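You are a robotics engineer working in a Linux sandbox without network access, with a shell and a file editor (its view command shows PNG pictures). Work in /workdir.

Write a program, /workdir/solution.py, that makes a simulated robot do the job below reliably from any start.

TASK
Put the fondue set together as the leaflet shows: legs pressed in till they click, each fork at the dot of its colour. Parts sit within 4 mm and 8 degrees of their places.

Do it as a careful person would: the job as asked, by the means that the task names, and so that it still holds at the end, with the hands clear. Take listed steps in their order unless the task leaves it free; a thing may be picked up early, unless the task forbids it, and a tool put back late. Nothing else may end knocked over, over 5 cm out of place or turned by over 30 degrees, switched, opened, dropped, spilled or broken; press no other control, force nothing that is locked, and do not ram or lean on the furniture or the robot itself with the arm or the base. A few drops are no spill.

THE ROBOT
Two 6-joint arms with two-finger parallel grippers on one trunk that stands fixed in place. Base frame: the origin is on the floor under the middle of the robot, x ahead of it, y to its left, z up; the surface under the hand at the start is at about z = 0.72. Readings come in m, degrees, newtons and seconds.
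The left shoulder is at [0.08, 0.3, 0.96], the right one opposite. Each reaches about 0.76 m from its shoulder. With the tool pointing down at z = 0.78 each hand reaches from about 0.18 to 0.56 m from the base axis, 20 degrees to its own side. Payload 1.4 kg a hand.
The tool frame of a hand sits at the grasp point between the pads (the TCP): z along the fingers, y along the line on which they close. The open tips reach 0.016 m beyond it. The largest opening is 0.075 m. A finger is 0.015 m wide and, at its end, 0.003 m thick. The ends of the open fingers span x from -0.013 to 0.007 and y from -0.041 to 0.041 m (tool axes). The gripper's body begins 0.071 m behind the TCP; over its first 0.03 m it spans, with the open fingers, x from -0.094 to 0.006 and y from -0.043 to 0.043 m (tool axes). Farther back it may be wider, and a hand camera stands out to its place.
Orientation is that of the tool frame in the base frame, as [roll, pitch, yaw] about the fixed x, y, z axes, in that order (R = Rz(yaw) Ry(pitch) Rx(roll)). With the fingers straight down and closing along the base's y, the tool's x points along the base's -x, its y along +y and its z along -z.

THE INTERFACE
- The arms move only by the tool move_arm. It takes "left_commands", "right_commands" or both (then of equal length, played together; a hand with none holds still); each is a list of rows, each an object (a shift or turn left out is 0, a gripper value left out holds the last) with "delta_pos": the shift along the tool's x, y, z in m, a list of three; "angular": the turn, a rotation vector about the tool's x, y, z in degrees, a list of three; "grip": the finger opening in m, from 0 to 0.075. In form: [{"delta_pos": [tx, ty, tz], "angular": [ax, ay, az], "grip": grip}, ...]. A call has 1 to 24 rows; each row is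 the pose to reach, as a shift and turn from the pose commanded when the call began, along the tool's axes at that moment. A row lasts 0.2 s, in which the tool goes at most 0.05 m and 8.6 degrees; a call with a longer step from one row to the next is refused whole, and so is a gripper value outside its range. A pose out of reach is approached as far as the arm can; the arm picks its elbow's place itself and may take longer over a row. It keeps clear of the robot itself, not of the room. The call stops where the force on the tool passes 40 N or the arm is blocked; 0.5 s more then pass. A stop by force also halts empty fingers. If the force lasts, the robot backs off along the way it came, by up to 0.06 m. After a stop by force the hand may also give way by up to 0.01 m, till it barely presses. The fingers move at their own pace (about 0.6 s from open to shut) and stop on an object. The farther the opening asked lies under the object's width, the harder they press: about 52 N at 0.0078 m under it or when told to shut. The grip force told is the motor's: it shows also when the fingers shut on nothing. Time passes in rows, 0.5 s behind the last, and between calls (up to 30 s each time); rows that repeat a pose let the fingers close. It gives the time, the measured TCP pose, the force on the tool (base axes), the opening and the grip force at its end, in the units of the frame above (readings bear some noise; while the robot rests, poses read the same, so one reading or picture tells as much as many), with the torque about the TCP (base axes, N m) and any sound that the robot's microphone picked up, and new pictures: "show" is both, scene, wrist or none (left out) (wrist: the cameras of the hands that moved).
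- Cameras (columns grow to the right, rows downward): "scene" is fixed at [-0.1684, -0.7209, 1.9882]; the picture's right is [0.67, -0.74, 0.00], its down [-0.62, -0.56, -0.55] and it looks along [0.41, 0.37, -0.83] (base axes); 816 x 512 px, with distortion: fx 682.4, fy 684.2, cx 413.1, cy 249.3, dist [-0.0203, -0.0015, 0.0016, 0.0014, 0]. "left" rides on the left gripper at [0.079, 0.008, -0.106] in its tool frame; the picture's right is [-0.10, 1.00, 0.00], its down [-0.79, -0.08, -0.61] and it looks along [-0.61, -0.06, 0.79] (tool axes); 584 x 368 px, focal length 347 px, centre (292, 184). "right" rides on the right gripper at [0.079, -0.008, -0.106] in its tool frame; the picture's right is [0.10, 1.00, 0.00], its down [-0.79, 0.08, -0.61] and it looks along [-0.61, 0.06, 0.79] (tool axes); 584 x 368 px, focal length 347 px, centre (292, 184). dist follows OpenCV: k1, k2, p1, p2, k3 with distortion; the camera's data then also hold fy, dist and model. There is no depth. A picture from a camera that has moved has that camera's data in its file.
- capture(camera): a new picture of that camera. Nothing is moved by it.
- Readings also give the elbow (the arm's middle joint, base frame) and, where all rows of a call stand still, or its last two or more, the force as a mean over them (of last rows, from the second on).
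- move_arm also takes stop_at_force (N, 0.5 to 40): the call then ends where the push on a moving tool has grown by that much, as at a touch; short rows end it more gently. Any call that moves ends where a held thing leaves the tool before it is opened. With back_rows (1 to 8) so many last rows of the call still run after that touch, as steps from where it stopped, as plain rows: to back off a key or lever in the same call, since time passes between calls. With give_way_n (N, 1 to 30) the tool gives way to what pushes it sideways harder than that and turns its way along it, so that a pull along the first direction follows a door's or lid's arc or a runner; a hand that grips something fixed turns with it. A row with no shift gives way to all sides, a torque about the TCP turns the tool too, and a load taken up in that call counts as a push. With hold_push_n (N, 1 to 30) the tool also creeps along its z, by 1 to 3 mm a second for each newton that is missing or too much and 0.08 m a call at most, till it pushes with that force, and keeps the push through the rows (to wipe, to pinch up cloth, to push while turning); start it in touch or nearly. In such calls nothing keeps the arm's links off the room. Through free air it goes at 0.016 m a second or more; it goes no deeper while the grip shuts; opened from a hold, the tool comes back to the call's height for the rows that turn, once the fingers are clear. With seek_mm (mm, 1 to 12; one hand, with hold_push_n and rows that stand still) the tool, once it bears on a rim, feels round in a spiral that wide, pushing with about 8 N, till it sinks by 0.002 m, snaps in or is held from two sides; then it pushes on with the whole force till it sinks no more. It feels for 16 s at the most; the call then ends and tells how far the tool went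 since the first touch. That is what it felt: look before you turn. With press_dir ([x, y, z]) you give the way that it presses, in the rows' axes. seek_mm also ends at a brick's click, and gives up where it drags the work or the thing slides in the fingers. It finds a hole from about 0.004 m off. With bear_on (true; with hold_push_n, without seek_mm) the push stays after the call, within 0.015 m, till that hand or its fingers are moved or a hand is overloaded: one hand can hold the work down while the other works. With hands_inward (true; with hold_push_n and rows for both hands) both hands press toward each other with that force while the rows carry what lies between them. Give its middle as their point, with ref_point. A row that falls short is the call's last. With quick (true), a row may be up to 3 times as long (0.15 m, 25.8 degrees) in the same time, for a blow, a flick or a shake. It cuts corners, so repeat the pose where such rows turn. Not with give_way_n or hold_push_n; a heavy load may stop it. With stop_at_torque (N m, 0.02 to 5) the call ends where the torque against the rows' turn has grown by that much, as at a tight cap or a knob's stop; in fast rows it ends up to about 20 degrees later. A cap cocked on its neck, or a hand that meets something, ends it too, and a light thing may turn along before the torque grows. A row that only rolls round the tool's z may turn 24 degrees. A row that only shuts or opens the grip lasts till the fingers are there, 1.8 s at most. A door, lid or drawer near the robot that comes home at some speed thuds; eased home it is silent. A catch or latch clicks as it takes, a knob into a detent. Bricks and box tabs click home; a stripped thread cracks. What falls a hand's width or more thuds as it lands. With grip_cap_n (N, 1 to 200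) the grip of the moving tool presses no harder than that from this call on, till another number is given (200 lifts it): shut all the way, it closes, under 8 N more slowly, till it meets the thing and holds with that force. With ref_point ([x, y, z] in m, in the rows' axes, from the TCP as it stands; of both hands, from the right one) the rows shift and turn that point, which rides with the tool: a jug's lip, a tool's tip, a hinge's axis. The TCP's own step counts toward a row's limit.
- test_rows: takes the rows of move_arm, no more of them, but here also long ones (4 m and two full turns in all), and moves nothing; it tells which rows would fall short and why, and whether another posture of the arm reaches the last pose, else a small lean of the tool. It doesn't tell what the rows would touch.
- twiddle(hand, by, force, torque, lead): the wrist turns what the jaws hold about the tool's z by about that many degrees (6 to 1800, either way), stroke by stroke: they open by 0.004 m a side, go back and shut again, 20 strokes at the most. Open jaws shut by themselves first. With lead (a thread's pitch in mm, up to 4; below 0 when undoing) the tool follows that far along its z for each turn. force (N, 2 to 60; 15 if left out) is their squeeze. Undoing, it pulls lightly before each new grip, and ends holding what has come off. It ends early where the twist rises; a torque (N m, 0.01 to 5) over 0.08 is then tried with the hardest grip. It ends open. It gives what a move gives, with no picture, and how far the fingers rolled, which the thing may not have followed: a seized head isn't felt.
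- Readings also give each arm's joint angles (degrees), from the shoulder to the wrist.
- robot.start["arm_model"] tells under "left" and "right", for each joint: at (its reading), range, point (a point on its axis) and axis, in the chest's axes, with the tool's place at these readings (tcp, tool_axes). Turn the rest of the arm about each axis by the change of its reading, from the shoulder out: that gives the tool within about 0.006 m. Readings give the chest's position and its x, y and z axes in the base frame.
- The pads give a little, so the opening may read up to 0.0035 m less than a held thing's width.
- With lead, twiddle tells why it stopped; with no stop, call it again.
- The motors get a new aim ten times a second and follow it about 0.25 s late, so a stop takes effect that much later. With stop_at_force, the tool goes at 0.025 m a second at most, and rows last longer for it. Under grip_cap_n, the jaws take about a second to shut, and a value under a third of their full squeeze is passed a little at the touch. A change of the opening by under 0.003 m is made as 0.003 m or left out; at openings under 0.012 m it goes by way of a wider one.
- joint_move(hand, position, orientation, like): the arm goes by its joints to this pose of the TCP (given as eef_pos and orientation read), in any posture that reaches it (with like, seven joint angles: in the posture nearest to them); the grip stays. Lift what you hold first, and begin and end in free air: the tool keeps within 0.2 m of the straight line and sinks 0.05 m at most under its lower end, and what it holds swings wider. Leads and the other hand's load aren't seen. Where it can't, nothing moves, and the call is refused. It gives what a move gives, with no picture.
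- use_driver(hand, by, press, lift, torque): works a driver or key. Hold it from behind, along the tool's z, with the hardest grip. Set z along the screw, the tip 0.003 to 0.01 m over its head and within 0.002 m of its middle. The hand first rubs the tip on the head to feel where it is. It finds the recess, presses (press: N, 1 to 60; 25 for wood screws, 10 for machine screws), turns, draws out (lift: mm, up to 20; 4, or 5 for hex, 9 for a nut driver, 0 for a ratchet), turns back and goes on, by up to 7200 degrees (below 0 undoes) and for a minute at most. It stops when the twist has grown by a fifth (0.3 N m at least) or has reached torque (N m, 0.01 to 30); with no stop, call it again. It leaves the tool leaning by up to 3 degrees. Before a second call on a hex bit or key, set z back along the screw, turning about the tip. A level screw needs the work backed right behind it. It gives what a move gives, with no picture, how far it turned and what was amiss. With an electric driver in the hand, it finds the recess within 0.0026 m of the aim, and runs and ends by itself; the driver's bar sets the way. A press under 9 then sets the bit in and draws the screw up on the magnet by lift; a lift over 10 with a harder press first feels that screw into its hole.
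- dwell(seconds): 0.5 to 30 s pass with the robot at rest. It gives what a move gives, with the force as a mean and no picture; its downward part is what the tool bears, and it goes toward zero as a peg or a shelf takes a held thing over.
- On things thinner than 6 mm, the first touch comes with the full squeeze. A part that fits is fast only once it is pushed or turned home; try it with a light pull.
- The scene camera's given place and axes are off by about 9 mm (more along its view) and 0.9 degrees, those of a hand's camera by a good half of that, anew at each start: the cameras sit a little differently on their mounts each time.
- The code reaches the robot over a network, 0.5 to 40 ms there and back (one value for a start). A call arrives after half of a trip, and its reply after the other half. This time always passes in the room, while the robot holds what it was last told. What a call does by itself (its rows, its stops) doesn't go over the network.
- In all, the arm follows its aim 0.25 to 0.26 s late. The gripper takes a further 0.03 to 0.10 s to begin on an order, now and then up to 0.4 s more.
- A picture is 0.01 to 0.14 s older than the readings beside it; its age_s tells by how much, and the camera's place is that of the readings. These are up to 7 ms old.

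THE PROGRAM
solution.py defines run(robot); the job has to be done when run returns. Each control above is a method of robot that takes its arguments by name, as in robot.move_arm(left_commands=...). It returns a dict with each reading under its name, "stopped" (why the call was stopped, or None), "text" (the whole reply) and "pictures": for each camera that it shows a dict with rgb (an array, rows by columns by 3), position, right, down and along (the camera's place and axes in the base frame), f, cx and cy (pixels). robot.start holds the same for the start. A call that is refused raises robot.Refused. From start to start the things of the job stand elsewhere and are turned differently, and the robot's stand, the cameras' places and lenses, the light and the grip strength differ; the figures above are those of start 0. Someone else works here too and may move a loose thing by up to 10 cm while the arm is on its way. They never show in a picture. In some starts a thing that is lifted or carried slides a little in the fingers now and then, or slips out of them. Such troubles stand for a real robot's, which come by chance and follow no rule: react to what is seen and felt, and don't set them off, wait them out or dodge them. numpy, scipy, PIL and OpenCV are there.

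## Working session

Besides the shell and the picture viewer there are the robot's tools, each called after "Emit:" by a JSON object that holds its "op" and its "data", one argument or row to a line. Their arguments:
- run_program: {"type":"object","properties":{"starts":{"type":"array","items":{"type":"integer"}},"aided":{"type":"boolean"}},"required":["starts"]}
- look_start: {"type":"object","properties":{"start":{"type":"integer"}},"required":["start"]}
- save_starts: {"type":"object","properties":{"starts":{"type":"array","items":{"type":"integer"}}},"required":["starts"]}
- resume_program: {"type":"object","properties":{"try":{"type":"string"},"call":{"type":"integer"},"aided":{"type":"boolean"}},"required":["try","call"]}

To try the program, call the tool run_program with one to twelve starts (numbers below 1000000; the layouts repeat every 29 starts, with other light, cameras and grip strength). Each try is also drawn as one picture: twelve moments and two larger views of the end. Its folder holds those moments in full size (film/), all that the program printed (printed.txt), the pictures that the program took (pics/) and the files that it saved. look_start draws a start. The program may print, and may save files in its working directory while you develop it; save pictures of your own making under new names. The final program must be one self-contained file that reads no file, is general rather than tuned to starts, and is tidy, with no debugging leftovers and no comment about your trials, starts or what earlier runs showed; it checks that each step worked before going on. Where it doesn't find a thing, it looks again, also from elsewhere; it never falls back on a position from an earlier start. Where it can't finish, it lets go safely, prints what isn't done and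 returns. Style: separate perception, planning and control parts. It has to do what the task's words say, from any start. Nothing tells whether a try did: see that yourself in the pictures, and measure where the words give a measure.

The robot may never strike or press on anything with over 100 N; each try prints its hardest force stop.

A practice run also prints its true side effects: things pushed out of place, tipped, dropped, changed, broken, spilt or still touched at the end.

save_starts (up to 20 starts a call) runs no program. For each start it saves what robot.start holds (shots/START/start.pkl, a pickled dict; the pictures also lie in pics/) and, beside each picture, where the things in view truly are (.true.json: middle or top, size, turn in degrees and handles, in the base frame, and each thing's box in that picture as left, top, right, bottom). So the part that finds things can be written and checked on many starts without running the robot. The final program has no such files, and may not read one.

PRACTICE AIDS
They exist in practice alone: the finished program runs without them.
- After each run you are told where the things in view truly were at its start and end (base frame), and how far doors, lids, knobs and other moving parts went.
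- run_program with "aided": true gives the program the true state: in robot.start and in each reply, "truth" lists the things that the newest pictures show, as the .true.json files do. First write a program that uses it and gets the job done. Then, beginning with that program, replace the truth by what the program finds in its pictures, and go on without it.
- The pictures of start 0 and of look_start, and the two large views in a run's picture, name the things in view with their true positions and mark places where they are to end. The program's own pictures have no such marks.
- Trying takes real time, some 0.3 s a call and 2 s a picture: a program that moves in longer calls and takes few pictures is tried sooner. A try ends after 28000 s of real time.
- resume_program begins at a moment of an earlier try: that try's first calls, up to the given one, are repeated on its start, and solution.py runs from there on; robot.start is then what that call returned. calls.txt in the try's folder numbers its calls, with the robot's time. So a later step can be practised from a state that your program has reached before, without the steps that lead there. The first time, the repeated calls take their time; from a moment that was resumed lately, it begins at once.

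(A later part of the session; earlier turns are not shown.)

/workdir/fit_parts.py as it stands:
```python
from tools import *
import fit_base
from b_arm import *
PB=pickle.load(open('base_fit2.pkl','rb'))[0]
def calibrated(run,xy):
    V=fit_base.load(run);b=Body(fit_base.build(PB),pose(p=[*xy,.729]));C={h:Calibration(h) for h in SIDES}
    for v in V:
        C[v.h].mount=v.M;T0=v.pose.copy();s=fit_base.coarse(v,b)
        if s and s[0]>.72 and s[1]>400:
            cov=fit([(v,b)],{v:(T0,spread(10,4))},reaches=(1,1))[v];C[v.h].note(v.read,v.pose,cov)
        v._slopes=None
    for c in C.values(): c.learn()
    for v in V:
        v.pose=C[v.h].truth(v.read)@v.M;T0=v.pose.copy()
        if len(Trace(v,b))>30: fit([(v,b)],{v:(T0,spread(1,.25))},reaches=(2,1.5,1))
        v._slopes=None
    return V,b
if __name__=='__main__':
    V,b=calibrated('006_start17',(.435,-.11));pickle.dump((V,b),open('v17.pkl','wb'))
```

View /workdir/v/a.png

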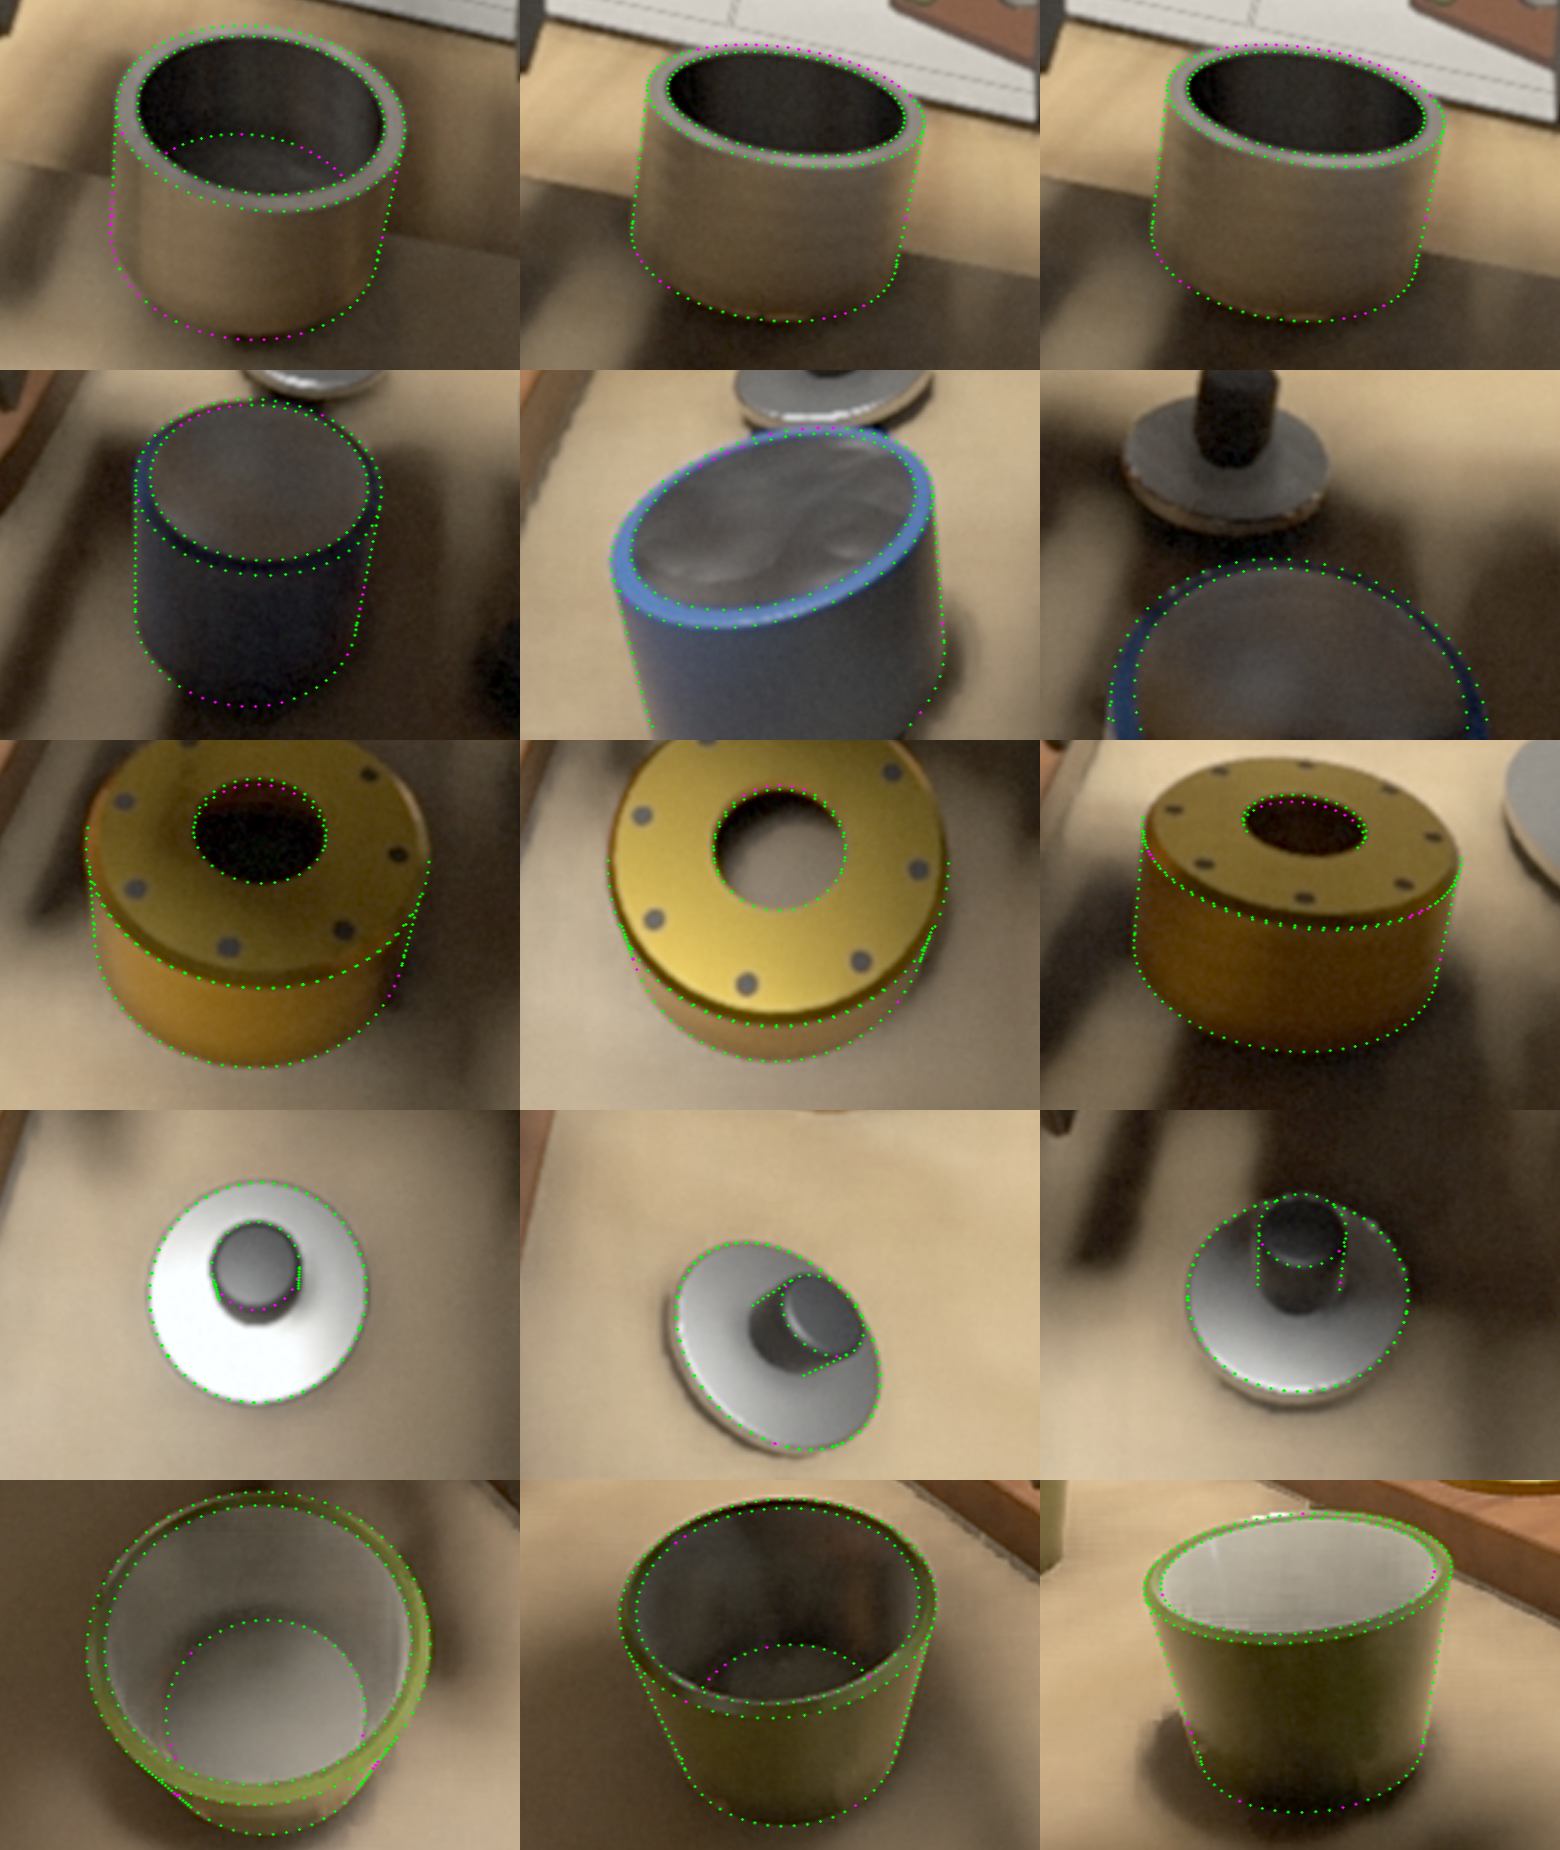

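```bash
cd /workdir; ls; wc -l src/*.py *.py
```

```text
__pycache__
base_fit.pkl
base_fit2.pkl
dev.py
exp0.py
fit_base.py
fit_base2.py
fit_base3.py
fit_finger.py
fit_finger2.py
fit_kin.py
fit_kin2.py
fit_parts.py
fit_parts2.py
kin0.py
kinrows.pkl
mont.py
pics
runs
shots
solution.py
src
start0
tools.py
v
v17.pkl
  238 src/a_geometry.py
  145 src/b_arm.py
  200 src/d_edges.py
   21 dev.py
   37 exp0.py
   72 fit_base.py
   11 fit_base2.py
   26 fit_base3.py
   33 fit_finger.py
   33 fit_finger2.py
   14 fit_kin.py
   24 fit_kin2.py
   19 fit_parts.py
   49 fit_parts2.py
   36 kin0.py
   13 mont.py
   35 solution.py
   63 tools.py
 1069 total
```

```bash
cd /workdir; cat src/a_geometry.py src/b_arm.py
```

```text
import re
from dataclasses import dataclass, field
from itertools import permutations, product

import cv2
import numpy as np
from scipy.spatial import ConvexHull
from scipy.spatial.transform import Rotation

# =============================================================================
# Geometry: poses are 4x4 matrices, lengths are in metres, angles in degrees
# =============================================================================

MM = 0.001
UP = np.array([0.0, 0.0, 1.0])


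def turn(vector):
    """Rotation matrix of a rotation vector given in degrees."""
    return cv2.Rodrigues(np.radians(np.asarray(vector, float)))[0]


def turn_of(R):
    """Rotation vector, in degrees, of a rotation matrix."""
    return Rotation.from_matrix(R).as_rotvec(degrees=True)


def rot_x(angle):
    c, s = np.cos(np.radians(angle)), np.sin(np.radians(angle))
    return np.array([[1, 0, 0], [0, c, -s], [0, s, c]])


def rot_y(angle):
    c, s = np.cos(np.radians(angle)), np.sin(np.radians(angle))
    return np.array([[c, 0, s], [0, 1, 0], [-s, 0, c]])


def rot_z(angle):
    c, s = np.cos(np.radians(angle)), np.sin(np.radians(angle))
    return np.array([[c, -s, 0], [s, c, 0], [0, 0, 1]])


def pose(R=None, p=(0, 0, 0)):
    T = np.eye(4)
    if R is not None:
        T[:3, :3] = R
    T[:3, 3] = p
    return T


def inverse(T):
    return pose(T[:3, :3].T, -T[:3, :3].T @ T[:3, 3])


def apply(T, points):
    return np.asarray(points) @ T[:3, :3].T + T[:3, 3]


def shifted(T, shift):
    return pose(T[:3, :3], T[:3, 3] + shift)


def raised(T, height):
    return shifted(T, UP * height)


def nudged(T, step):
    """T after a step: a shift and a turn (radians) about its origin, both in world axes."""
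    return pose(cv2.Rodrigues(np.asarray(step[3:], float))[0] @ T[:3, :3], T[:3, 3] + step[:3])


def step_between(A, B):
    """The step that nudges A to B."""
    return np.r_[B[:3, 3] - A[:3, 3], np.radians(turn_of(B[:3, :3] @ A[:3, :3].T))]


def norm(v, axis=None):
    return np.linalg.norm(v, axis=axis)


def unit(v):
    return v / np.maximum(np.linalg.norm(v, axis=-1, keepdims=True), 1e-12)


def wrap(angle, period=360.0):
    return (angle + period / 2) % period - period / 2


def bearing(v):
    return np.degrees(np.arctan2(v[1], v[0]))


def heading(angle):
    return np.array([np.cos(np.radians(angle)), np.sin(np.radians(angle)), 0.0])


def yaw_of(T):
    return bearing(T[:3, 0])


def tilt_of(T):
    return np.degrees(np.arccos(np.clip(T[2, 2], -1, 1)))


def align(a, b):
    """The least rotation that takes direction a to direction b."""
    a, b = unit(np.asarray(a, float)), unit(np.asarray(b, float))
    axis = np.cross(a, b)
    if norm(axis) < 1e-9:
        return np.eye(3) if a @ b > 0 else turn(180 * unit(np.cross(a, [0.3, 0.5, 0.8])))
    return turn(unit(axis) * np.degrees(np.arctan2(norm(axis), a @ b)))


class Shape:
    """A rigid body made of tubes and convex blocks, with the edges that a camera can see on it.

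    The builder methods take millimetres; everything else is in metres.
    """

    def __init__(self):
        self.tubes, self.blocks, self.walls = [], [], []
        self.points, self.tangents = np.zeros((0, 3)), np.zeros((0, 3))
        self.spacing = np.zeros(0)

    def _edge(self, points, tangents, length):
        self.points = np.vstack([self.points, points])
        self.tangents = np.vstack([self.tangents, tangents])
        self.spacing = np.r_[self.spacing, np.full(len(points), length / len(points))]
        return self

    def circle(self, z, r, at=(0, 0), frame=np.eye(4), arc=(0, 360)):
        span = np.radians(arc[1] - arc[0])
        count = 8 * int(np.clip(round(span * r / 18), 2, 12))
        a = np.radians(arc[0]) + span * (np.arange(count) + 0.5) / count
        points = np.c_[at[0] + r * np.cos(a), at[1] + r * np.sin(a), np.full(count, z)] * MM
        tangents = np.c_[-np.sin(a), np.cos(a), 0 * a]
        return self._edge(apply(frame, points), tangents @ frame[:3, :3].T, span * r * MM)

    def line(self, *corners, frame=np.eye(4)):
        corners = apply(frame, np.array(corners, float) * MM)
        for a, b in zip(corners, corners[1:]):
            count = 4 * int(np.clip(round(norm(b - a) / 0.012), 1, 10))
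            along = (np.arange(count)[:, None] + 0.5) / count
            self._edge(a + (b - a) * along, np.tile(unit(b - a), (count, 1)), norm(b - a))
        return self

    def tube(self, z, r, hole=0, at=(0, 0), frame=np.eye(4), edges="TtBw"):
        """A cone or cylinder over the heights z. Edges: T/B outer top/bottom, t/b inner, w wall."""
        r, hole = np.broadcast_to(r, 2), np.broadcast_to(hole, 2)
        for letter, height, radius in zip("BTbt", [*z, *z], [*r, *hole]):
            if letter in edges and radius > 0:
                self.circle(height, radius, at, frame)
        centred = frame @ pose(p=(at[0] * MM, at[1] * MM, 0))
        self.tubes.append((inverse(centred), np.r_[z, r, hole] * MM))
        if "w" in edges:
            self.walls.append((centred, np.r_[z, r] * MM))
        return self

    def block(self, corners, frame=np.eye(4)):
        corners = apply(frame, np.array(corners, float) * MM)
        planes = np.unique(ConvexHull(corners).equations.round(7), axis=0)
        self.blocks.append((planes, corners))
        return self

    def box(self, x, y, z, frame=np.eye(4), edges=True):
        corners = list(product(x, y, z))
        if edges:
            for i, bit in product(range(8), (1, 2, 4)):
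                if not i & bit:
                    self.line(corners[i], corners[i | bit], frame=frame)
        return self.block(corners, frame)

    def outline(self, eye):
        """Edge points, their tangents and spacing, with the walls' outlines as seen from the eye."""
        points, tangents, spacing = [self.points], [self.tangents], [self.spacing]
        for frame, (z0, z1, r0, r1) in self.walls:
            e = (eye - frame[:3, 3]) @ frame[:3, :3]
            cosine = (r0 + (r1 - r0) * (e[2] - z0) / (z1 - z0)) / max(np.hypot(e[0], e[1]), 1e-6)
            if abs(cosine) > 0.97:
                continue
            count = int(np.clip((z1 - z0) / 0.002, 3, 30))
            along = (np.arange(count)[:, None] + 0.5) / count
            for side in (1, -1):
                out = heading(bearing(e) + side * np.degrees(np.arccos(cosine)))
                a, b = apply(frame, [out * r0 + UP * z0, out * r1 + UP * z1])
                points.append(a + (b - a) * along)
                tangents.append(np.tile(unit(b - a), (count, 1)))
                spacing.append(np.full(count, (z1 - z0) / count))
        return np.vstack(points), np.vstack(tangents), np.concatenate(spacing)

    def hides(self, eye, points, grow=-0.3 * MM):
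        """Which points lie behind this body, grown by a margin, as seen from the eye."""
        hidden = np.zeros(len(points), bool)
        for frame, (z0, z1, r0, r1, h0, h1) in self.tubes:
            p = apply(frame, points)
            d = apply(frame, eye) - p
            dz = np.where(np.abs(d[:, 2]) < 1e-9, 1e-9, d[:, 2])
            ta, tb = (z0 - grow - p[:, 2]) / dz, (z1 + grow - p[:, 2]) / dz
            t0, t1 = np.maximum(np.minimum(ta, tb), 0), np.minimum(np.maximum(ta, tb), 1)
            slope = (r1 - r0) / (z1 - z0)
            r, dr = r0 + grow + slope * (p[:, 2] - z0), slope * dz
            a = d[:, 0] ** 2 + d[:, 1] ** 2 - dr ** 2
            b = p[:, 0] * d[:, 0] + p[:, 1] * d[:, 1] - r * dr
            t = np.array([t0, t1, np.clip(-b / np.where(np.abs(a) < 1e-12, 1e-12, a), t0, t1)])
            radial = np.hypot(p[:, 0] + t * d[:, 0], p[:, 1] + t * d[:, 1])
            hit = (t0 < t1) & (radial < r + t * dr).any(0)
            if h0 or h1:
                hit &= (radial > h0 - grow + (h1 - h0) * (p[:, 2] + t * dz - z0) / (z1 - z0)).any(0)
            hidden |= hit
        for planes, _ in self.blocks:
            outside = points @ planes[:, :3].T + planes[:, 3] - grow
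            rate = (eye - points) @ planes[:, :3].T
            t = -outside / np.where(np.abs(rate) < 1e-12, 1e-12, rate)
            enter = np.where(rate <= -1e-12, t, 0).max(1, initial=0)
            leave = np.where(rate > -1e-12, t, 1).min(1, initial=1)
            hidden |= enter < leave
        return hidden

    def distance(self, points):
        """Distance from each point to the body, below zero inside it."""
        best = np.full(len(points), np.inf)
        for frame, (z0, z1, r0, r1, h0, h1) in self.tubes:
            p = apply(frame, points)
            share = np.clip((p[:, 2] - z0) / (z1 - z0), 0, 1)
            radial = np.hypot(p[:, 0], p[:, 1])
            across = radial - r0 - (r1 - r0) * share
            if h0 or h1:
                across = np.maximum(across, h0 + (h1 - h0) * share - radial)
            along = np.maximum(z0 - p[:, 2], p[:, 2] - z1)
            outside = np.hypot(np.maximum(across, 0), np.maximum(along, 0))
            best = np.minimum(best, outside + np.minimum(np.maximum(across, along), 0))
        for planes, _ in self.blocks:
            outside = points @ planes[:, :3].T + planes[:, 3]
            worst = outside.max(1)
            if len(planes) == 6:
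                worst = np.where(worst > 0, norm(np.maximum(outside, 0), axis=1), worst)
            best = np.minimum(best, worst)
        return best
from a_geometry import *

# =============================================================================
# The robot: kinematics, the shape of a hand, and the errors of its readings
# =============================================================================

SIDES = ("left", "right")
SIGN = {"left": -1, "right": 1}
SHOULDER = {"left": np.array([0.06, 0.3, 0.96]), "right": np.array([0.06, -0.3, 0.96])}
JOINT_LOW = np.array([-148, -88, 2, -88, 2, -118.0])
JOINT_HIGH = np.array([173, 118, 175, 88, 178, 118.0])
SHOULDER_OUT, UPPER_ARM, FOREARM, WRIST = 0.02, 0.264, np.array([0.245, 0, 0.06]), 0.0739
WRIST_TO_TCP = np.array([0.0437, 0, 0.1664])
FINGERS_DOWN = np.diag([-1.0, 1.0, -1.0])
OPEN = 0.075
CAMERA_MOUNT = {"left": pose(turn([-28.47, -31.38, 91.60]), [0.0794, 0.0081, -0.106]),
                "right": pose(turn([-30.58, -27.78, 81.25]), [0.0790, -0.0078, -0.106])}


def other(side):
    return "left" if side == "right" else "right"


def attitude(azimuth, tilt, roll=0.0):
    """Fingers leaning out by tilt toward the azimuth; without roll they close level."""
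    return rot_z(azimuth) @ rot_y(-tilt) @ rot_z(roll) @ FINGERS_DOWN


def forward(side, q):
    """The tool's pose, and the places of shoulder, elbow and the two wrist joints."""
    s = SIGN[side]
    swing, pitch = rot_z(s * q[0]), rot_y(q[1] + q[2] + q[3] - 180)
    links = [[SHOULDER_OUT, 0, 0], rot_y(q[1])[:, 2] * UPPER_ARM,
             rot_y(q[1] + q[2] - 90) @ FOREARM, -WRIST * pitch[:, 2]]
    places = SHOULDER[side] + np.cumsum(links, 0) @ swing.T
    R = swing @ pitch @ rot_x(-s * (q[4] - 90)) @ rot_z(-s * q[5]) @ FINGERS_DOWN
    return pose(R, places[-1] + R @ WRIST_TO_TCP), places


def solve(side, T, spare=0.0):
    """Joint angles for a tool pose that keep so many degrees from their ends, or None."""
    s, R = SIGN[side], T[:3, :3]
    w = T[:3, 3] - R @ WRIST_TO_TCP - SHOULDER[side]
    swing = bearing(w)
    M = rot_z(-swing) @ R @ FINGERS_DOWN
    pitch = np.arctan2(M[0, 2], M[2, 2])
    r, z = np.hypot(w[0], w[1]) - SHOULDER_OUT + WRIST * np.sin(pitch), w[2] + WRIST * np.cos(pitch)
    fore = np.hypot(FOREARM[0], FOREARM[2])
    cosine = (r * r + z * z - UPPER_ARM ** 2 - fore ** 2) / (2 * UPPER_ARM * fore)
    if abs(cosine) > np.cos(np.radians(3 * max(spare, 0))):
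        return None
    bend = np.arccos(cosine)
    lift = np.arctan2(r, z) - np.arctan2(fore * np.sin(bend), UPPER_ARM + fore * cosine)
    elbow = bend + np.arctan2(FOREARM[2], FOREARM[0])
    q = np.degrees([np.radians(s * swing), lift, elbow, pitch + np.pi - lift - elbow,
                    np.pi / 2 + s * np.arcsin(np.clip(M[1, 2], -1, 1)), -s * np.arctan2(M[1, 0], M[1, 1])])
    return q if np.all(q >= JOINT_LOW + spare) and np.all(q <= JOINT_HIGH - spare) else None


def finger_outline(gap):
    """The edges of the fingers that the hand's own camera sees."""
    shape = Shape()
    for s in (1, -1):
        def at(*corners):
            return [(x, s * (gap / MM / 2 + y), z) for x, y, z in corners]
        shape.line(*at((5.5, 0, 15.4), (-5, 0, 15.5), (-17.3, 0, 1.8), (-43.3, 0, -38.4)))
        shape.line(*at((5.5, 0, 15.4), (5.5, 2.6, 15.4), (7, 6.5, -13.2), (8.7, 21.8, -54.2)))
        shape.block(at((3.5, 0, 14), (-5, 0, 14), (-17, 0, 1), (-43, 0, -39), (3, 0, -57), (3, 2, 5), (3, 15, -57)))
    return shape.box((-90, 7), (-70, 70), (-80, -65), edges=False)


def hand_solid(gap, whole=False):
    """What a hand hides: its fingers and their slide, and with whole also its motor and camera."""
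    shape, half = Shape(), gap / MM / 2
    for s in (1, -1):
        def at(*corners):
            return [(x, s * (half + y), z) for x, y, z in corners]
        waist = [(7, 6.5, -13.2), (7, 0, -13.2), (-27, 0, -13.2)]
        shape.block(at((5.5, 0, 15.6), (-5, 0, 15.6), (5.5, 2.6, 15.6), (-17.3, 0, 1.8), *waist))
        shape.block(at((8.7, 22, -54.2), (9, 24, -66), (9, 0, -66), (-62, 0, -66), (-62, 15, -66), *waist))
    width = max(half + 26, 45)
    shape.box((-94, 10), (-width, width), (-100, -64), edges=False)
    if whole:
        shape.tube((-260, -100), 42, at=(-46, 0), edges="").box((0, 105), (-25, 25), (-135, -92), edges=False)
    return shape


class Calibration:
    """Learns, from pictures of a known body, where one hand truly is for each reading."""

    SCATTER = np.r_[[1.0 * MM] * 3, np.radians([0.2] * 3)]     # what the model cannot explain

    def __init__(self, side):
        self.side = side
        self.mount = CAMERA_MOUNT[side]
        self.weights = np.zeros(self.basis(forward(side, [0, 0, 90, 60, 90, 0])[0]).shape[1])
        self.sightings = []

    def basis(self, T):
        """Pose errors from joint offsets, sag, gearing, the arm's footing and the camera's seat."""
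        q = solve(self.side, T, -40)
        for pull in (0.02, 0.05, 0.1, 0.2):
            if q is None:
                q = solve(self.side, shifted(T, (SHOULDER[self.side] - T[:3, 3]) * pull), -40)
        if q is None:
            q = np.array([0, 20, 90, 60, 90, 0.0])
        s, R = SIGN[self.side], T[:3, :3]
        places = forward(self.side, q)[1]
        swing = rot_z(s * q[0])
        axes = np.array([s * UP, swing[:, 1], swing[:, 1], swing[:, 1],
                         -s * swing @ rot_y(q[1] + q[2] + q[3] - 180)[:, 0], s * R[:, 2]])
        origins = [SHOULDER[self.side], *places, places[-1]]
        joints = np.radians(np.vstack([np.cross(axes, T[:3, 3] - origins).T, axes.T]))
        lever = np.cross(np.eye(3), T[:3, 3] - SHOULDER[self.side]).T
        nothing = np.zeros((3, 3))
        return np.hstack([joints * [1, 1, 1, 2, 2.5, 3.5], joints * joints[2] * 95,
                          joints * (q - [30, 20, 90, 60, 90, 0]) / 150,
                          np.block([[np.eye(3) * 2.5 * MM, lever * 0.006], [nothing, np.eye(3) * 0.006]]),
                          np.block([[R * 0.8 * MM, nothing], [nothing, R * 0.004]])])

    def truth(self, reading):
        return nudged(reading, self.basis(reading) @ self.weights)

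    def reading(self, truth):
        T = truth
        for _ in range(3):
            T = nudged(truth, -self.basis(T) @ self.weights)
        return T

    def note(self, reading, camera, covariance):
        """Records that the camera was found at this pose, so surely, at this reading."""
        truth = camera @ inverse(self.mount)
        carry = np.eye(6)
        carry[:3, 3:] = np.cross(np.eye(3), truth[:3, 3] - camera[:3, 3]).T
        doubt = 3 * carry @ covariance @ carry.T + np.diag(self.SCATTER ** 2)
        white = np.linalg.inv(np.linalg.cholesky(doubt))
        self.sightings.append((white @ self.basis(reading), white @ step_between(reading, truth)))

    def learn(self):
        """Fits the error model to the sightings, trusting the odd ones less."""
        trust = np.ones(len(self.sightings))
        for _ in range(4 if self.sightings else 0):
            H = np.eye(len(self.weights)) + sum(w * A.T @ A for w, (A, _) in zip(trust, self.sightings))
            self.weights = np.linalg.solve(H, sum(w * A.T @ y for w, (A, y) in zip(trust, self.sightings)))
            trust = np.array([1 / (1 + (norm(A @ self.weights - y) / 4) ** 4) for A, y in self.sightings])
```

```bash
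cd /workdir; cat src/d_edges.py; cat fit_parts2.py
```

```text
from a_geometry import *

# =============================================================================
# Perception: fitting shapes to the edges in pictures
# =============================================================================

EDGE_STRENGTH = 0.045     # relative brightness change per pixel at which an edge counts half
DIRECTIONS = 12


class Body:
    """Something with a pose that a fit may change; a camera is one too."""

    def __init__(self, shape, T, name=""):
        self.shape, self.pose, self.name = shape, T, name


class View(Body):
    """One picture, with the camera's pose and the bodies that may block its sight."""

    def __init__(self, picture, T, screens=()):
        super().__init__(None, T, "camera")
        self.rgb = np.ascontiguousarray(picture["rgb"])
        self.f = picture["f"]
        self.centre = np.array([picture["cx"], picture["cy"]]) - 0.5
        self.size = np.array(self.rgb.shape[1::-1])
        self.screens = list(screens)      # (shape, pose in the camera's frame, margin)
        self._slopes = self._energy = None

    @property
    def slopes(self):
        """Relative gradients along x and y of the brightness and of two colour contrasts."""
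        if self._slopes is None:
            image = cv2.GaussianBlur(self.rgb.astype(np.float32), (0, 0), 0.7)
            level = cv2.GaussianBlur(image, (0, 0), 3) + 14
            mix = np.array([[1 / 3, 1 / 3, 1 / 3], [0.8, 0, -0.8], [-0.75, 1.5, -0.75]], np.float32)
            self._slopes = [cv2.transform(cv2.Sobel(image, -1, *order) / (8 * level), mix)
                            for order in ((1, 0), (0, 1))]
        return self._slopes

    @property
    def energy(self):
        """One map for each edge direction: high near such an edge, about zero in clutter."""
        if self._energy is None:
            gx, gy = self.slopes
            xx, xy, yy = (gx * gx).sum(2), (gx * gy).sum(2), (gy * gy).sum(2)
            total = xx + yy + 1e-12
            strength = total / (total + EDGE_STRENGTH ** 2)
            maps = []
            for angle in np.pi * np.arange(DIRECTIONS) / DIRECTIONS:
                c, s = np.float32(np.cos(angle)), np.float32(np.sin(angle))
                part = ((c * c * xx + 2 * c * s * xy + s * s * yy) / total) ** 2
                maps.append(cv2.GaussianBlur(part * part * strength, (0, 0), 1.3))
            maps = np.array(maps)
            self._energy = np.pad(maps - maps.mean(0), ((0, 0), (1, 1), (1, 1)))
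        return self._energy

    def project(self, points):
        """Pixels and depths of points in the world."""
        p = (np.asarray(points) - self.pose[:3, 3]) @ self.pose[:3, :3]
        depth = np.maximum(p[..., 2], 1e-3)
        return self.centre + self.f * p[..., :2] / depth[..., None], depth

    def inside(self, pixels, border=3):
        return np.all((pixels > border) & (pixels < self.size - 1 - border), axis=-1)

    def sees(self, points, bodies=()):
        """Which world points are in the picture, and hidden neither by a hand nor by the bodies."""
        pixels, depth = self.project(points)
        seen = self.inside(pixels) & (depth > 0.02)
        blockers = [(shape, self.pose @ T, margin) for shape, T, margin in self.screens]
        for shape, T, margin in blockers + [(b.shape, b.pose, -0.3 * MM) for b in bodies]:
            if seen.any():
                back = inverse(T)
                seen[seen] = ~shape.hides(apply(back, self.pose[:3, 3]), apply(back, points[seen]), margin)
        return seen

    def colours(self, points):
        pixels = self.project(points)[0].astype(np.float32)
        return sample(self.rgb, pixels[None])[0].astype(float)


def sample(image, pixels):
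    return cv2.remap(image, pixels.astype(np.float32), None, cv2.INTER_LINEAR, borderMode=cv2.BORDER_REPLICATE)


class Trace:
    """The edge points of one body that one view should show."""

    def __init__(self, view, body, others=(), keep=None):
        self.view, self.body = view, body
        points, tangents, spacing = body.shape.outline(apply(inverse(body.pose), view.pose[:3, 3]))
        seen = np.ones(len(points), bool) if keep is None else keep(points)
        seen[seen] = view.sees(apply(body.pose, points[seen]), [body, *(b for b in others if b is not body)])
        self.points, self.tangents, self.spacing = points[seen], tangents[seen], spacing[seen]

    def __len__(self):
        return len(self.points)

    def project(self):
        """Pixels, normals in the picture, and each point's share of the edge (1 for 3 pixels)."""
        world = apply(self.body.pose, self.points)
        pixels = self.view.project(world)[0]
        along = self.view.project(world + self.tangents @ self.body.pose[:3, :3].T * 1e-4)[0] - pixels
        share = np.minimum(norm(along, axis=1) * self.spacing / 3e-4, 1.5)
        along = unit(along)
        return pixels, np.c_[-along[:, 1], along[:, 0]], share * self.view.inside(pixels)

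    def match(self, reach):
        """For each point: how far off along its normal an edge lies, and how well that is supported."""
        pixels, normals, share = self.project()
        stride = 0.5 if reach < 2.5 else 1.0
        steps = np.arange(-np.ceil(2.5 * reach + 1), np.ceil(2.5 * reach + 1) + 0.1, stride)
        line = pixels[:, None] + steps[:, None] * normals[:, None]
        across, change = np.c_[normals[:, 1], -normals[:, 0]][:, None], 0
        gx, gy = self.view.slopes
        for k in (-1.2, 0, 1.2):
            at = line + k * across
            change = change + sample(gx, at) * normals[:, None, :1] + sample(gy, at) * normals[:, None, 1:]
        size = norm(change, axis=2) / 3
        before, here, after = size[:, :-2], size[:, 1:-1], size[:, 2:]
        bend = np.minimum(before - 2 * here + after, -1e-9)
        offsets = steps[1:-1] + stride * np.clip(0.5 * (before - after) / bend, -1, 1)
        strength = (here > before) * (here >= after) * here ** 2 / (here ** 2 + EDGE_STRENGTH ** 2)
        belief = strength * np.exp(-0.5 * (offsets / reach) ** 2)
        odds = belief ** 2
        offset = (odds * offsets).sum(1) / (odds.sum(1) + 1e-12)
        return offset, belief.max(1), normals, share

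    def support(self, reach=1.0):
        """How much of the expected edge is there (0 to 1), and how long the expected edge is."""
        if not len(self):
            return 0.0, 0.0
        _, belief, _, share = self.match(reach)
        return float(belief @ share / (share.sum() + 1e-9)), float(share.sum())

    def scan(self, shifts, most=120):
        """The edge energy that the body would collect after each of these shifts in the world."""
        _, normals, share = self.project()
        pick = slice(None, None, max(1, len(self) // most))
        bins = np.round(np.arctan2(normals[pick, 1], normals[pick, 0]) / np.pi * DIRECTIONS).astype(int) % DIRECTIONS
        view = self.view
        points = ((apply(self.body.pose, self.points[pick]) - view.pose[:3, 3]) @ view.pose[:3, :3]).astype(np.float32)
        x, y, z = (points[:, k] + (shifts @ view.pose[:3, k]).astype(np.float32)[:, None] for k in range(3))
        scale = np.float32(view.f) / np.maximum(z, np.float32(0.01))
        u, v = (np.clip(w * scale + np.float32(c + 1.5), 0, n + 1).astype(np.int32)
                for w, c, n in zip((x, y), view.centre, view.size))
        return view.energy[bins, v, u] @ share[pick] * (share.sum() / (share[pick].sum() + 1e-9))

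    def equations(self, reach):
        """Weighted offsets and how they change with a step of the body and of the camera."""
        offset, belief, normals, share = self.match(reach)
        view, world = self.view, apply(self.body.pose, self.points)
        p = (world - view.pose[:3, 3]) @ view.pose[:3, :3]
        local = np.c_[normals, -(normals * p[:, :2]).sum(1) / p[:, 2]] * (view.f / p[:, 2:])
        g = local @ view.pose[:3, :3].T
        weight = np.sqrt(share * belief) / (0.6 + 0.7 * reach)
        of_body = np.c_[g, np.cross(world - self.body.pose[:3, 3], g)]
        of_camera = -np.c_[g, np.cross(world - view.pose[:3, 3], g)]
        return offset * weight, of_body * weight[:, None], of_camera * weight[:, None]


def lattice(reach, step, axes=np.eye(3)):
    """Shifts on a grid that reaches so far along each of the axes."""
    ticks = [np.arange(-np.floor(r / s + 1e-6), np.floor(r / s + 1e-6) + 1) * s
             for r, s in zip(np.broadcast_to(reach, 3), np.broadcast_to(step, 3))]
    return np.stack(np.meshgrid(*ticks, indexing="ij"), -1).reshape(-1, 3) @ np.transpose(axes)


def spread(shift, angle):
    """Weights of a prior that allows this shift (mm) and turn (degrees), each one number or three."""
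    return np.diag(1 / np.r_[np.broadcast_to(shift, 3) * MM, np.radians(np.broadcast_to(angle, 3))])


def fit(pairs, priors, others=(), reaches=(4, 2.5, 1.5, 1, 1)):
    """Moves the bodies and cameras that have a prior till the edges of (view, body) pairs match.

    priors maps each of them to (expected pose, weights). Returns each one's covariance.
    """
    slot = {body: slice(6 * i, 6 * i + 6) for i, body in enumerate(priors)}
    for n, reach in enumerate(reaches):
        if n in (0, len(reaches) // 2):
            traces = [t for t in (Trace(*pair[:2], others, *pair[2:]) for pair in pairs) if len(t)]
        for _ in range(2):
            H, b = np.zeros((6 * len(slot),) * 2), np.zeros(6 * len(slot))
            for body, (expected, weights) in priors.items():
                H[slot[body], slot[body]] += weights.T @ weights
                b[slot[body]] += weights.T @ weights @ step_between(body.pose, expected)
            for trace in traces:
                offset, *slopes = trace.equations(reach)
                parts = [(slot[k], J) for k, J in zip((trace.body, trace.view), slopes) if k in slot]
                for i, J in parts:
                    b[i] += J.T @ offset
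                    for j, K in parts:
                        H[i, j] += J.T @ K
            step = np.linalg.solve(H, b)
            for body, i in slot.items():
                body.pose = nudged(body.pose, step[i])
    covariance = np.linalg.inv(H)
    return {body: covariance[i, i] for body, i in slot.items()}
from fit_parts import *
V,base=pickle.load(open('v17.pkl','rb'))
def burner(p): return Shape().tube((0,30),p['r'],p['h'],edges='TtBw').tube((0,p['f']),p['h'],edges='T')
def tin(p): return Shape().tube((0,p['z']),p['r'],edges='TBw').circle(p['z2'],p['h'])
def cover(p): return Shape().tube((0,p['z']),p['r'],26.5,edges='TBw').tube((p['f'],p['z2']),p['r2'],p['h'],edges='Ttb')
def snuffer(p): return Shape().tube((0,p['z0']),10,edges='').tube((p['z0'],p['z1']),p['r'],edges='TBw').tube((p['z1'],p['z2']),p['k'],edges='TBw')
def cup(p): return Shape().tube((0,p['z']),(p['r0'],p['r1']),(p['h0'],p['h1']),edges='TtBw').tube((0,p['f']),p['fr'],edges='T')
def guard(p): return Shape().tube((0,p['z0']),p['s'],55,edges='B').tube((p['z0'],p['z1']),p['r'],55,edges='TB').tube((p['z1'],p['z2']),(p['r'],p['c']),(55,p['h']),edges='').tube((p['z2'],p['z']),p['c'],p['h'],edges='TtBw').circle(p['z3'],p['h'])
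def ring(p):
    S=Shape().tube((0,p['z']),p['r'],p['h'],edges='TtBbw')
    for a in (0,120,240):
        F=pose(rot_z(a));S.tube((p['e0'],p['e1']),p['er'],p['eh'],(p['ex'],0),F,edges='TtBw').box((p['r']-1,p['ex']-p['er']+1),(-p['w'],p['w']),(p['a0'],p['a1']),F,edges=False)
        for s in (1,-1): S.line((52,s*p['w'],p['a1']),(59,s*p['w'],p['a1']),frame=F)
    return S
def pot(p):
    F=pose(rot_y(90-p['a']),[.066,0,p['hz']*MM])
    return Shape().tube((p['z0'],p['z']),(p['r0'],p['r']),(p['h0'],p['h']),edges='TtBw').tube((0,p['f']),p['fr'],edges='T').tube((0,p['l0']),p['sr'],frame=F,edges='w').tube((p['l0'],p['l1']),(p['g0'],p['g1']),frame=F,edges='TBw')
def leg(p): return Shape().tube((0,p['hz']),p['hr'],p['hh'],edges='TtBw').tube((0,p['z']),p['r'],edges='Tw').tube((p['z'],p['z2']),p['k'],edges='Tw')
def rack(p):
    S=Shape().box((-p['L'],p['L']),(-p['w'],p['w']),(p['z0'],p['z1']))
    for s in (1,-1): S.box(sorted((s*p['p0'],s*p['p1'])),(-p['pw'],p['pw']),(0,p['z0']))
    for k in range(6):
        at=((k-2.5)*36,0);S.tube((p['z1'],p['f1']),(p['g0'],p['g1']),0,at,edges='TBw').tube((p['f1'],p['f2']),p['g2'],0,at,edges='Tw').tube((30,p['z0']),p['s'],0,at,edges='w')
    return S
jobs=dict(burner=(burner,dict(r=26,h=22.5,f=3),[(.608,-.306,0)]),tin=(tin,dict(r=21.5,z=35.5,z2=35.6,h=19),[(.3,-.31,0)]),
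 cover=(cover,dict(r=30,z=25.7,z2=27,r2=29,h=12,f=24),[(.47,-.31,0)]),snuffer=(snuffer,dict(z0=5,z1=8.5,z2=26.3,r=20,k=7),[(.38,-.31,0)]),
 cup=(cup,dict(z=34.5,r0=21.5,r1=26,h0=19,h1=23.5,f=4,fr=19),[(.365,.105,0),(.492,.129,0),(.272,.091,0)]),
 guard=(guard,dict(z0=6,z1=8,z2=15,z3=13,z=25,s=60,r=68,c=36,h=33.5),[(.52,-.43,0)]),
 ring=(ring,dict(z=13.5,r=50,h=43,e0=0,e1=10.5,er=9,eh=4.5,ex=68.3,w=4,a0=0,a1=10),[(.35,-.425,0)]),
 pot=(pot,dict(z0=7,z=75.5,r0=65,r=66,h0=62,h=63,f=10,fr=61,a=8,hz=60,l0=15,l1=83,sr=4,g0=9,g1=9),[(.403-.042*np.cos(np.radians(37)),.296-.042*np.sin(np.radians(37)),37)]),
 leg=(leg,dict(hz=17,hr=11.5,hh=7,z=85,z2=95,r=5.5,k=3),[(.57,.26+.045*k,0) for k in range(3)]),
 rack=(rack,dict(L=120,w=12,z0=111,z1=121,p0=108,p1=120,pw=9,f1=187,f2=205,g0=5.8,g1=7,g2=7,s=1.6),[(.395,-.537,0)]))
ims=[]
for name in sys.argv[1:]:
    f,P,places=jobs[name];S=f(P);items=[];bodies=[]
    for x,y,a in places:
        b=Body(S,pose(rot_z(a),[x,y,.729]));bodies.append(b);T0=b.pose.copy()
        vs=[v for v in V if v.tag not in('hand',) and norm(v.pose[:3,3]-b.pose[:3,3])<(.42 if name in('pot','rack','guard','leg') else .3) and len(Trace(v,b,[base]))>.3*len(S.points)]
        G=lattice([.02,.02,0],.001);b.pose=shifted(b.pose,G[sum(Trace(v,b,[base]).scan(G) for v in vs).argmax()])
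        for v in vs: v._energy=None
        items+=[(v,b,v,(v.pose.copy(),spread(.8,.2)),{}) for v in vs]
    for reach in (4,3,2,1.5,1,1):
        for b in bodies: b.shape=f(P);fit([(it[0],b) for it in items if it[1] is b],{b:(pose(b.pose[:3,:3],[*b.pose[:2,3],.729]),spread([9,9,.1],[.05,.05,9] if name!='leg' else [2,2,9]))},[base],(reach,))
        s=shapefit(f,P,list(P),items,reach,iters=3,others=lambda v:[base])
    print(name,len(items),s,[(b.pose[:3,3]*1000,round(yaw_of(b.pose),1)) for b in bodies])
    items.sort(key=lambda it:-Trace(it[0],it[1]).support()[1]);its=[items[0],items[1],min(items[:7],key=lambda it:it[0].pose[2,3])]
    for it in its: ims.append(draw(it[0],[it[1]],[base],s=3 if name not in('pot','rack','guard','ring') else 2,crop=(520,370)))
    for v in V: v._slopes=None
mont(ims,3,'v/a.png')
```

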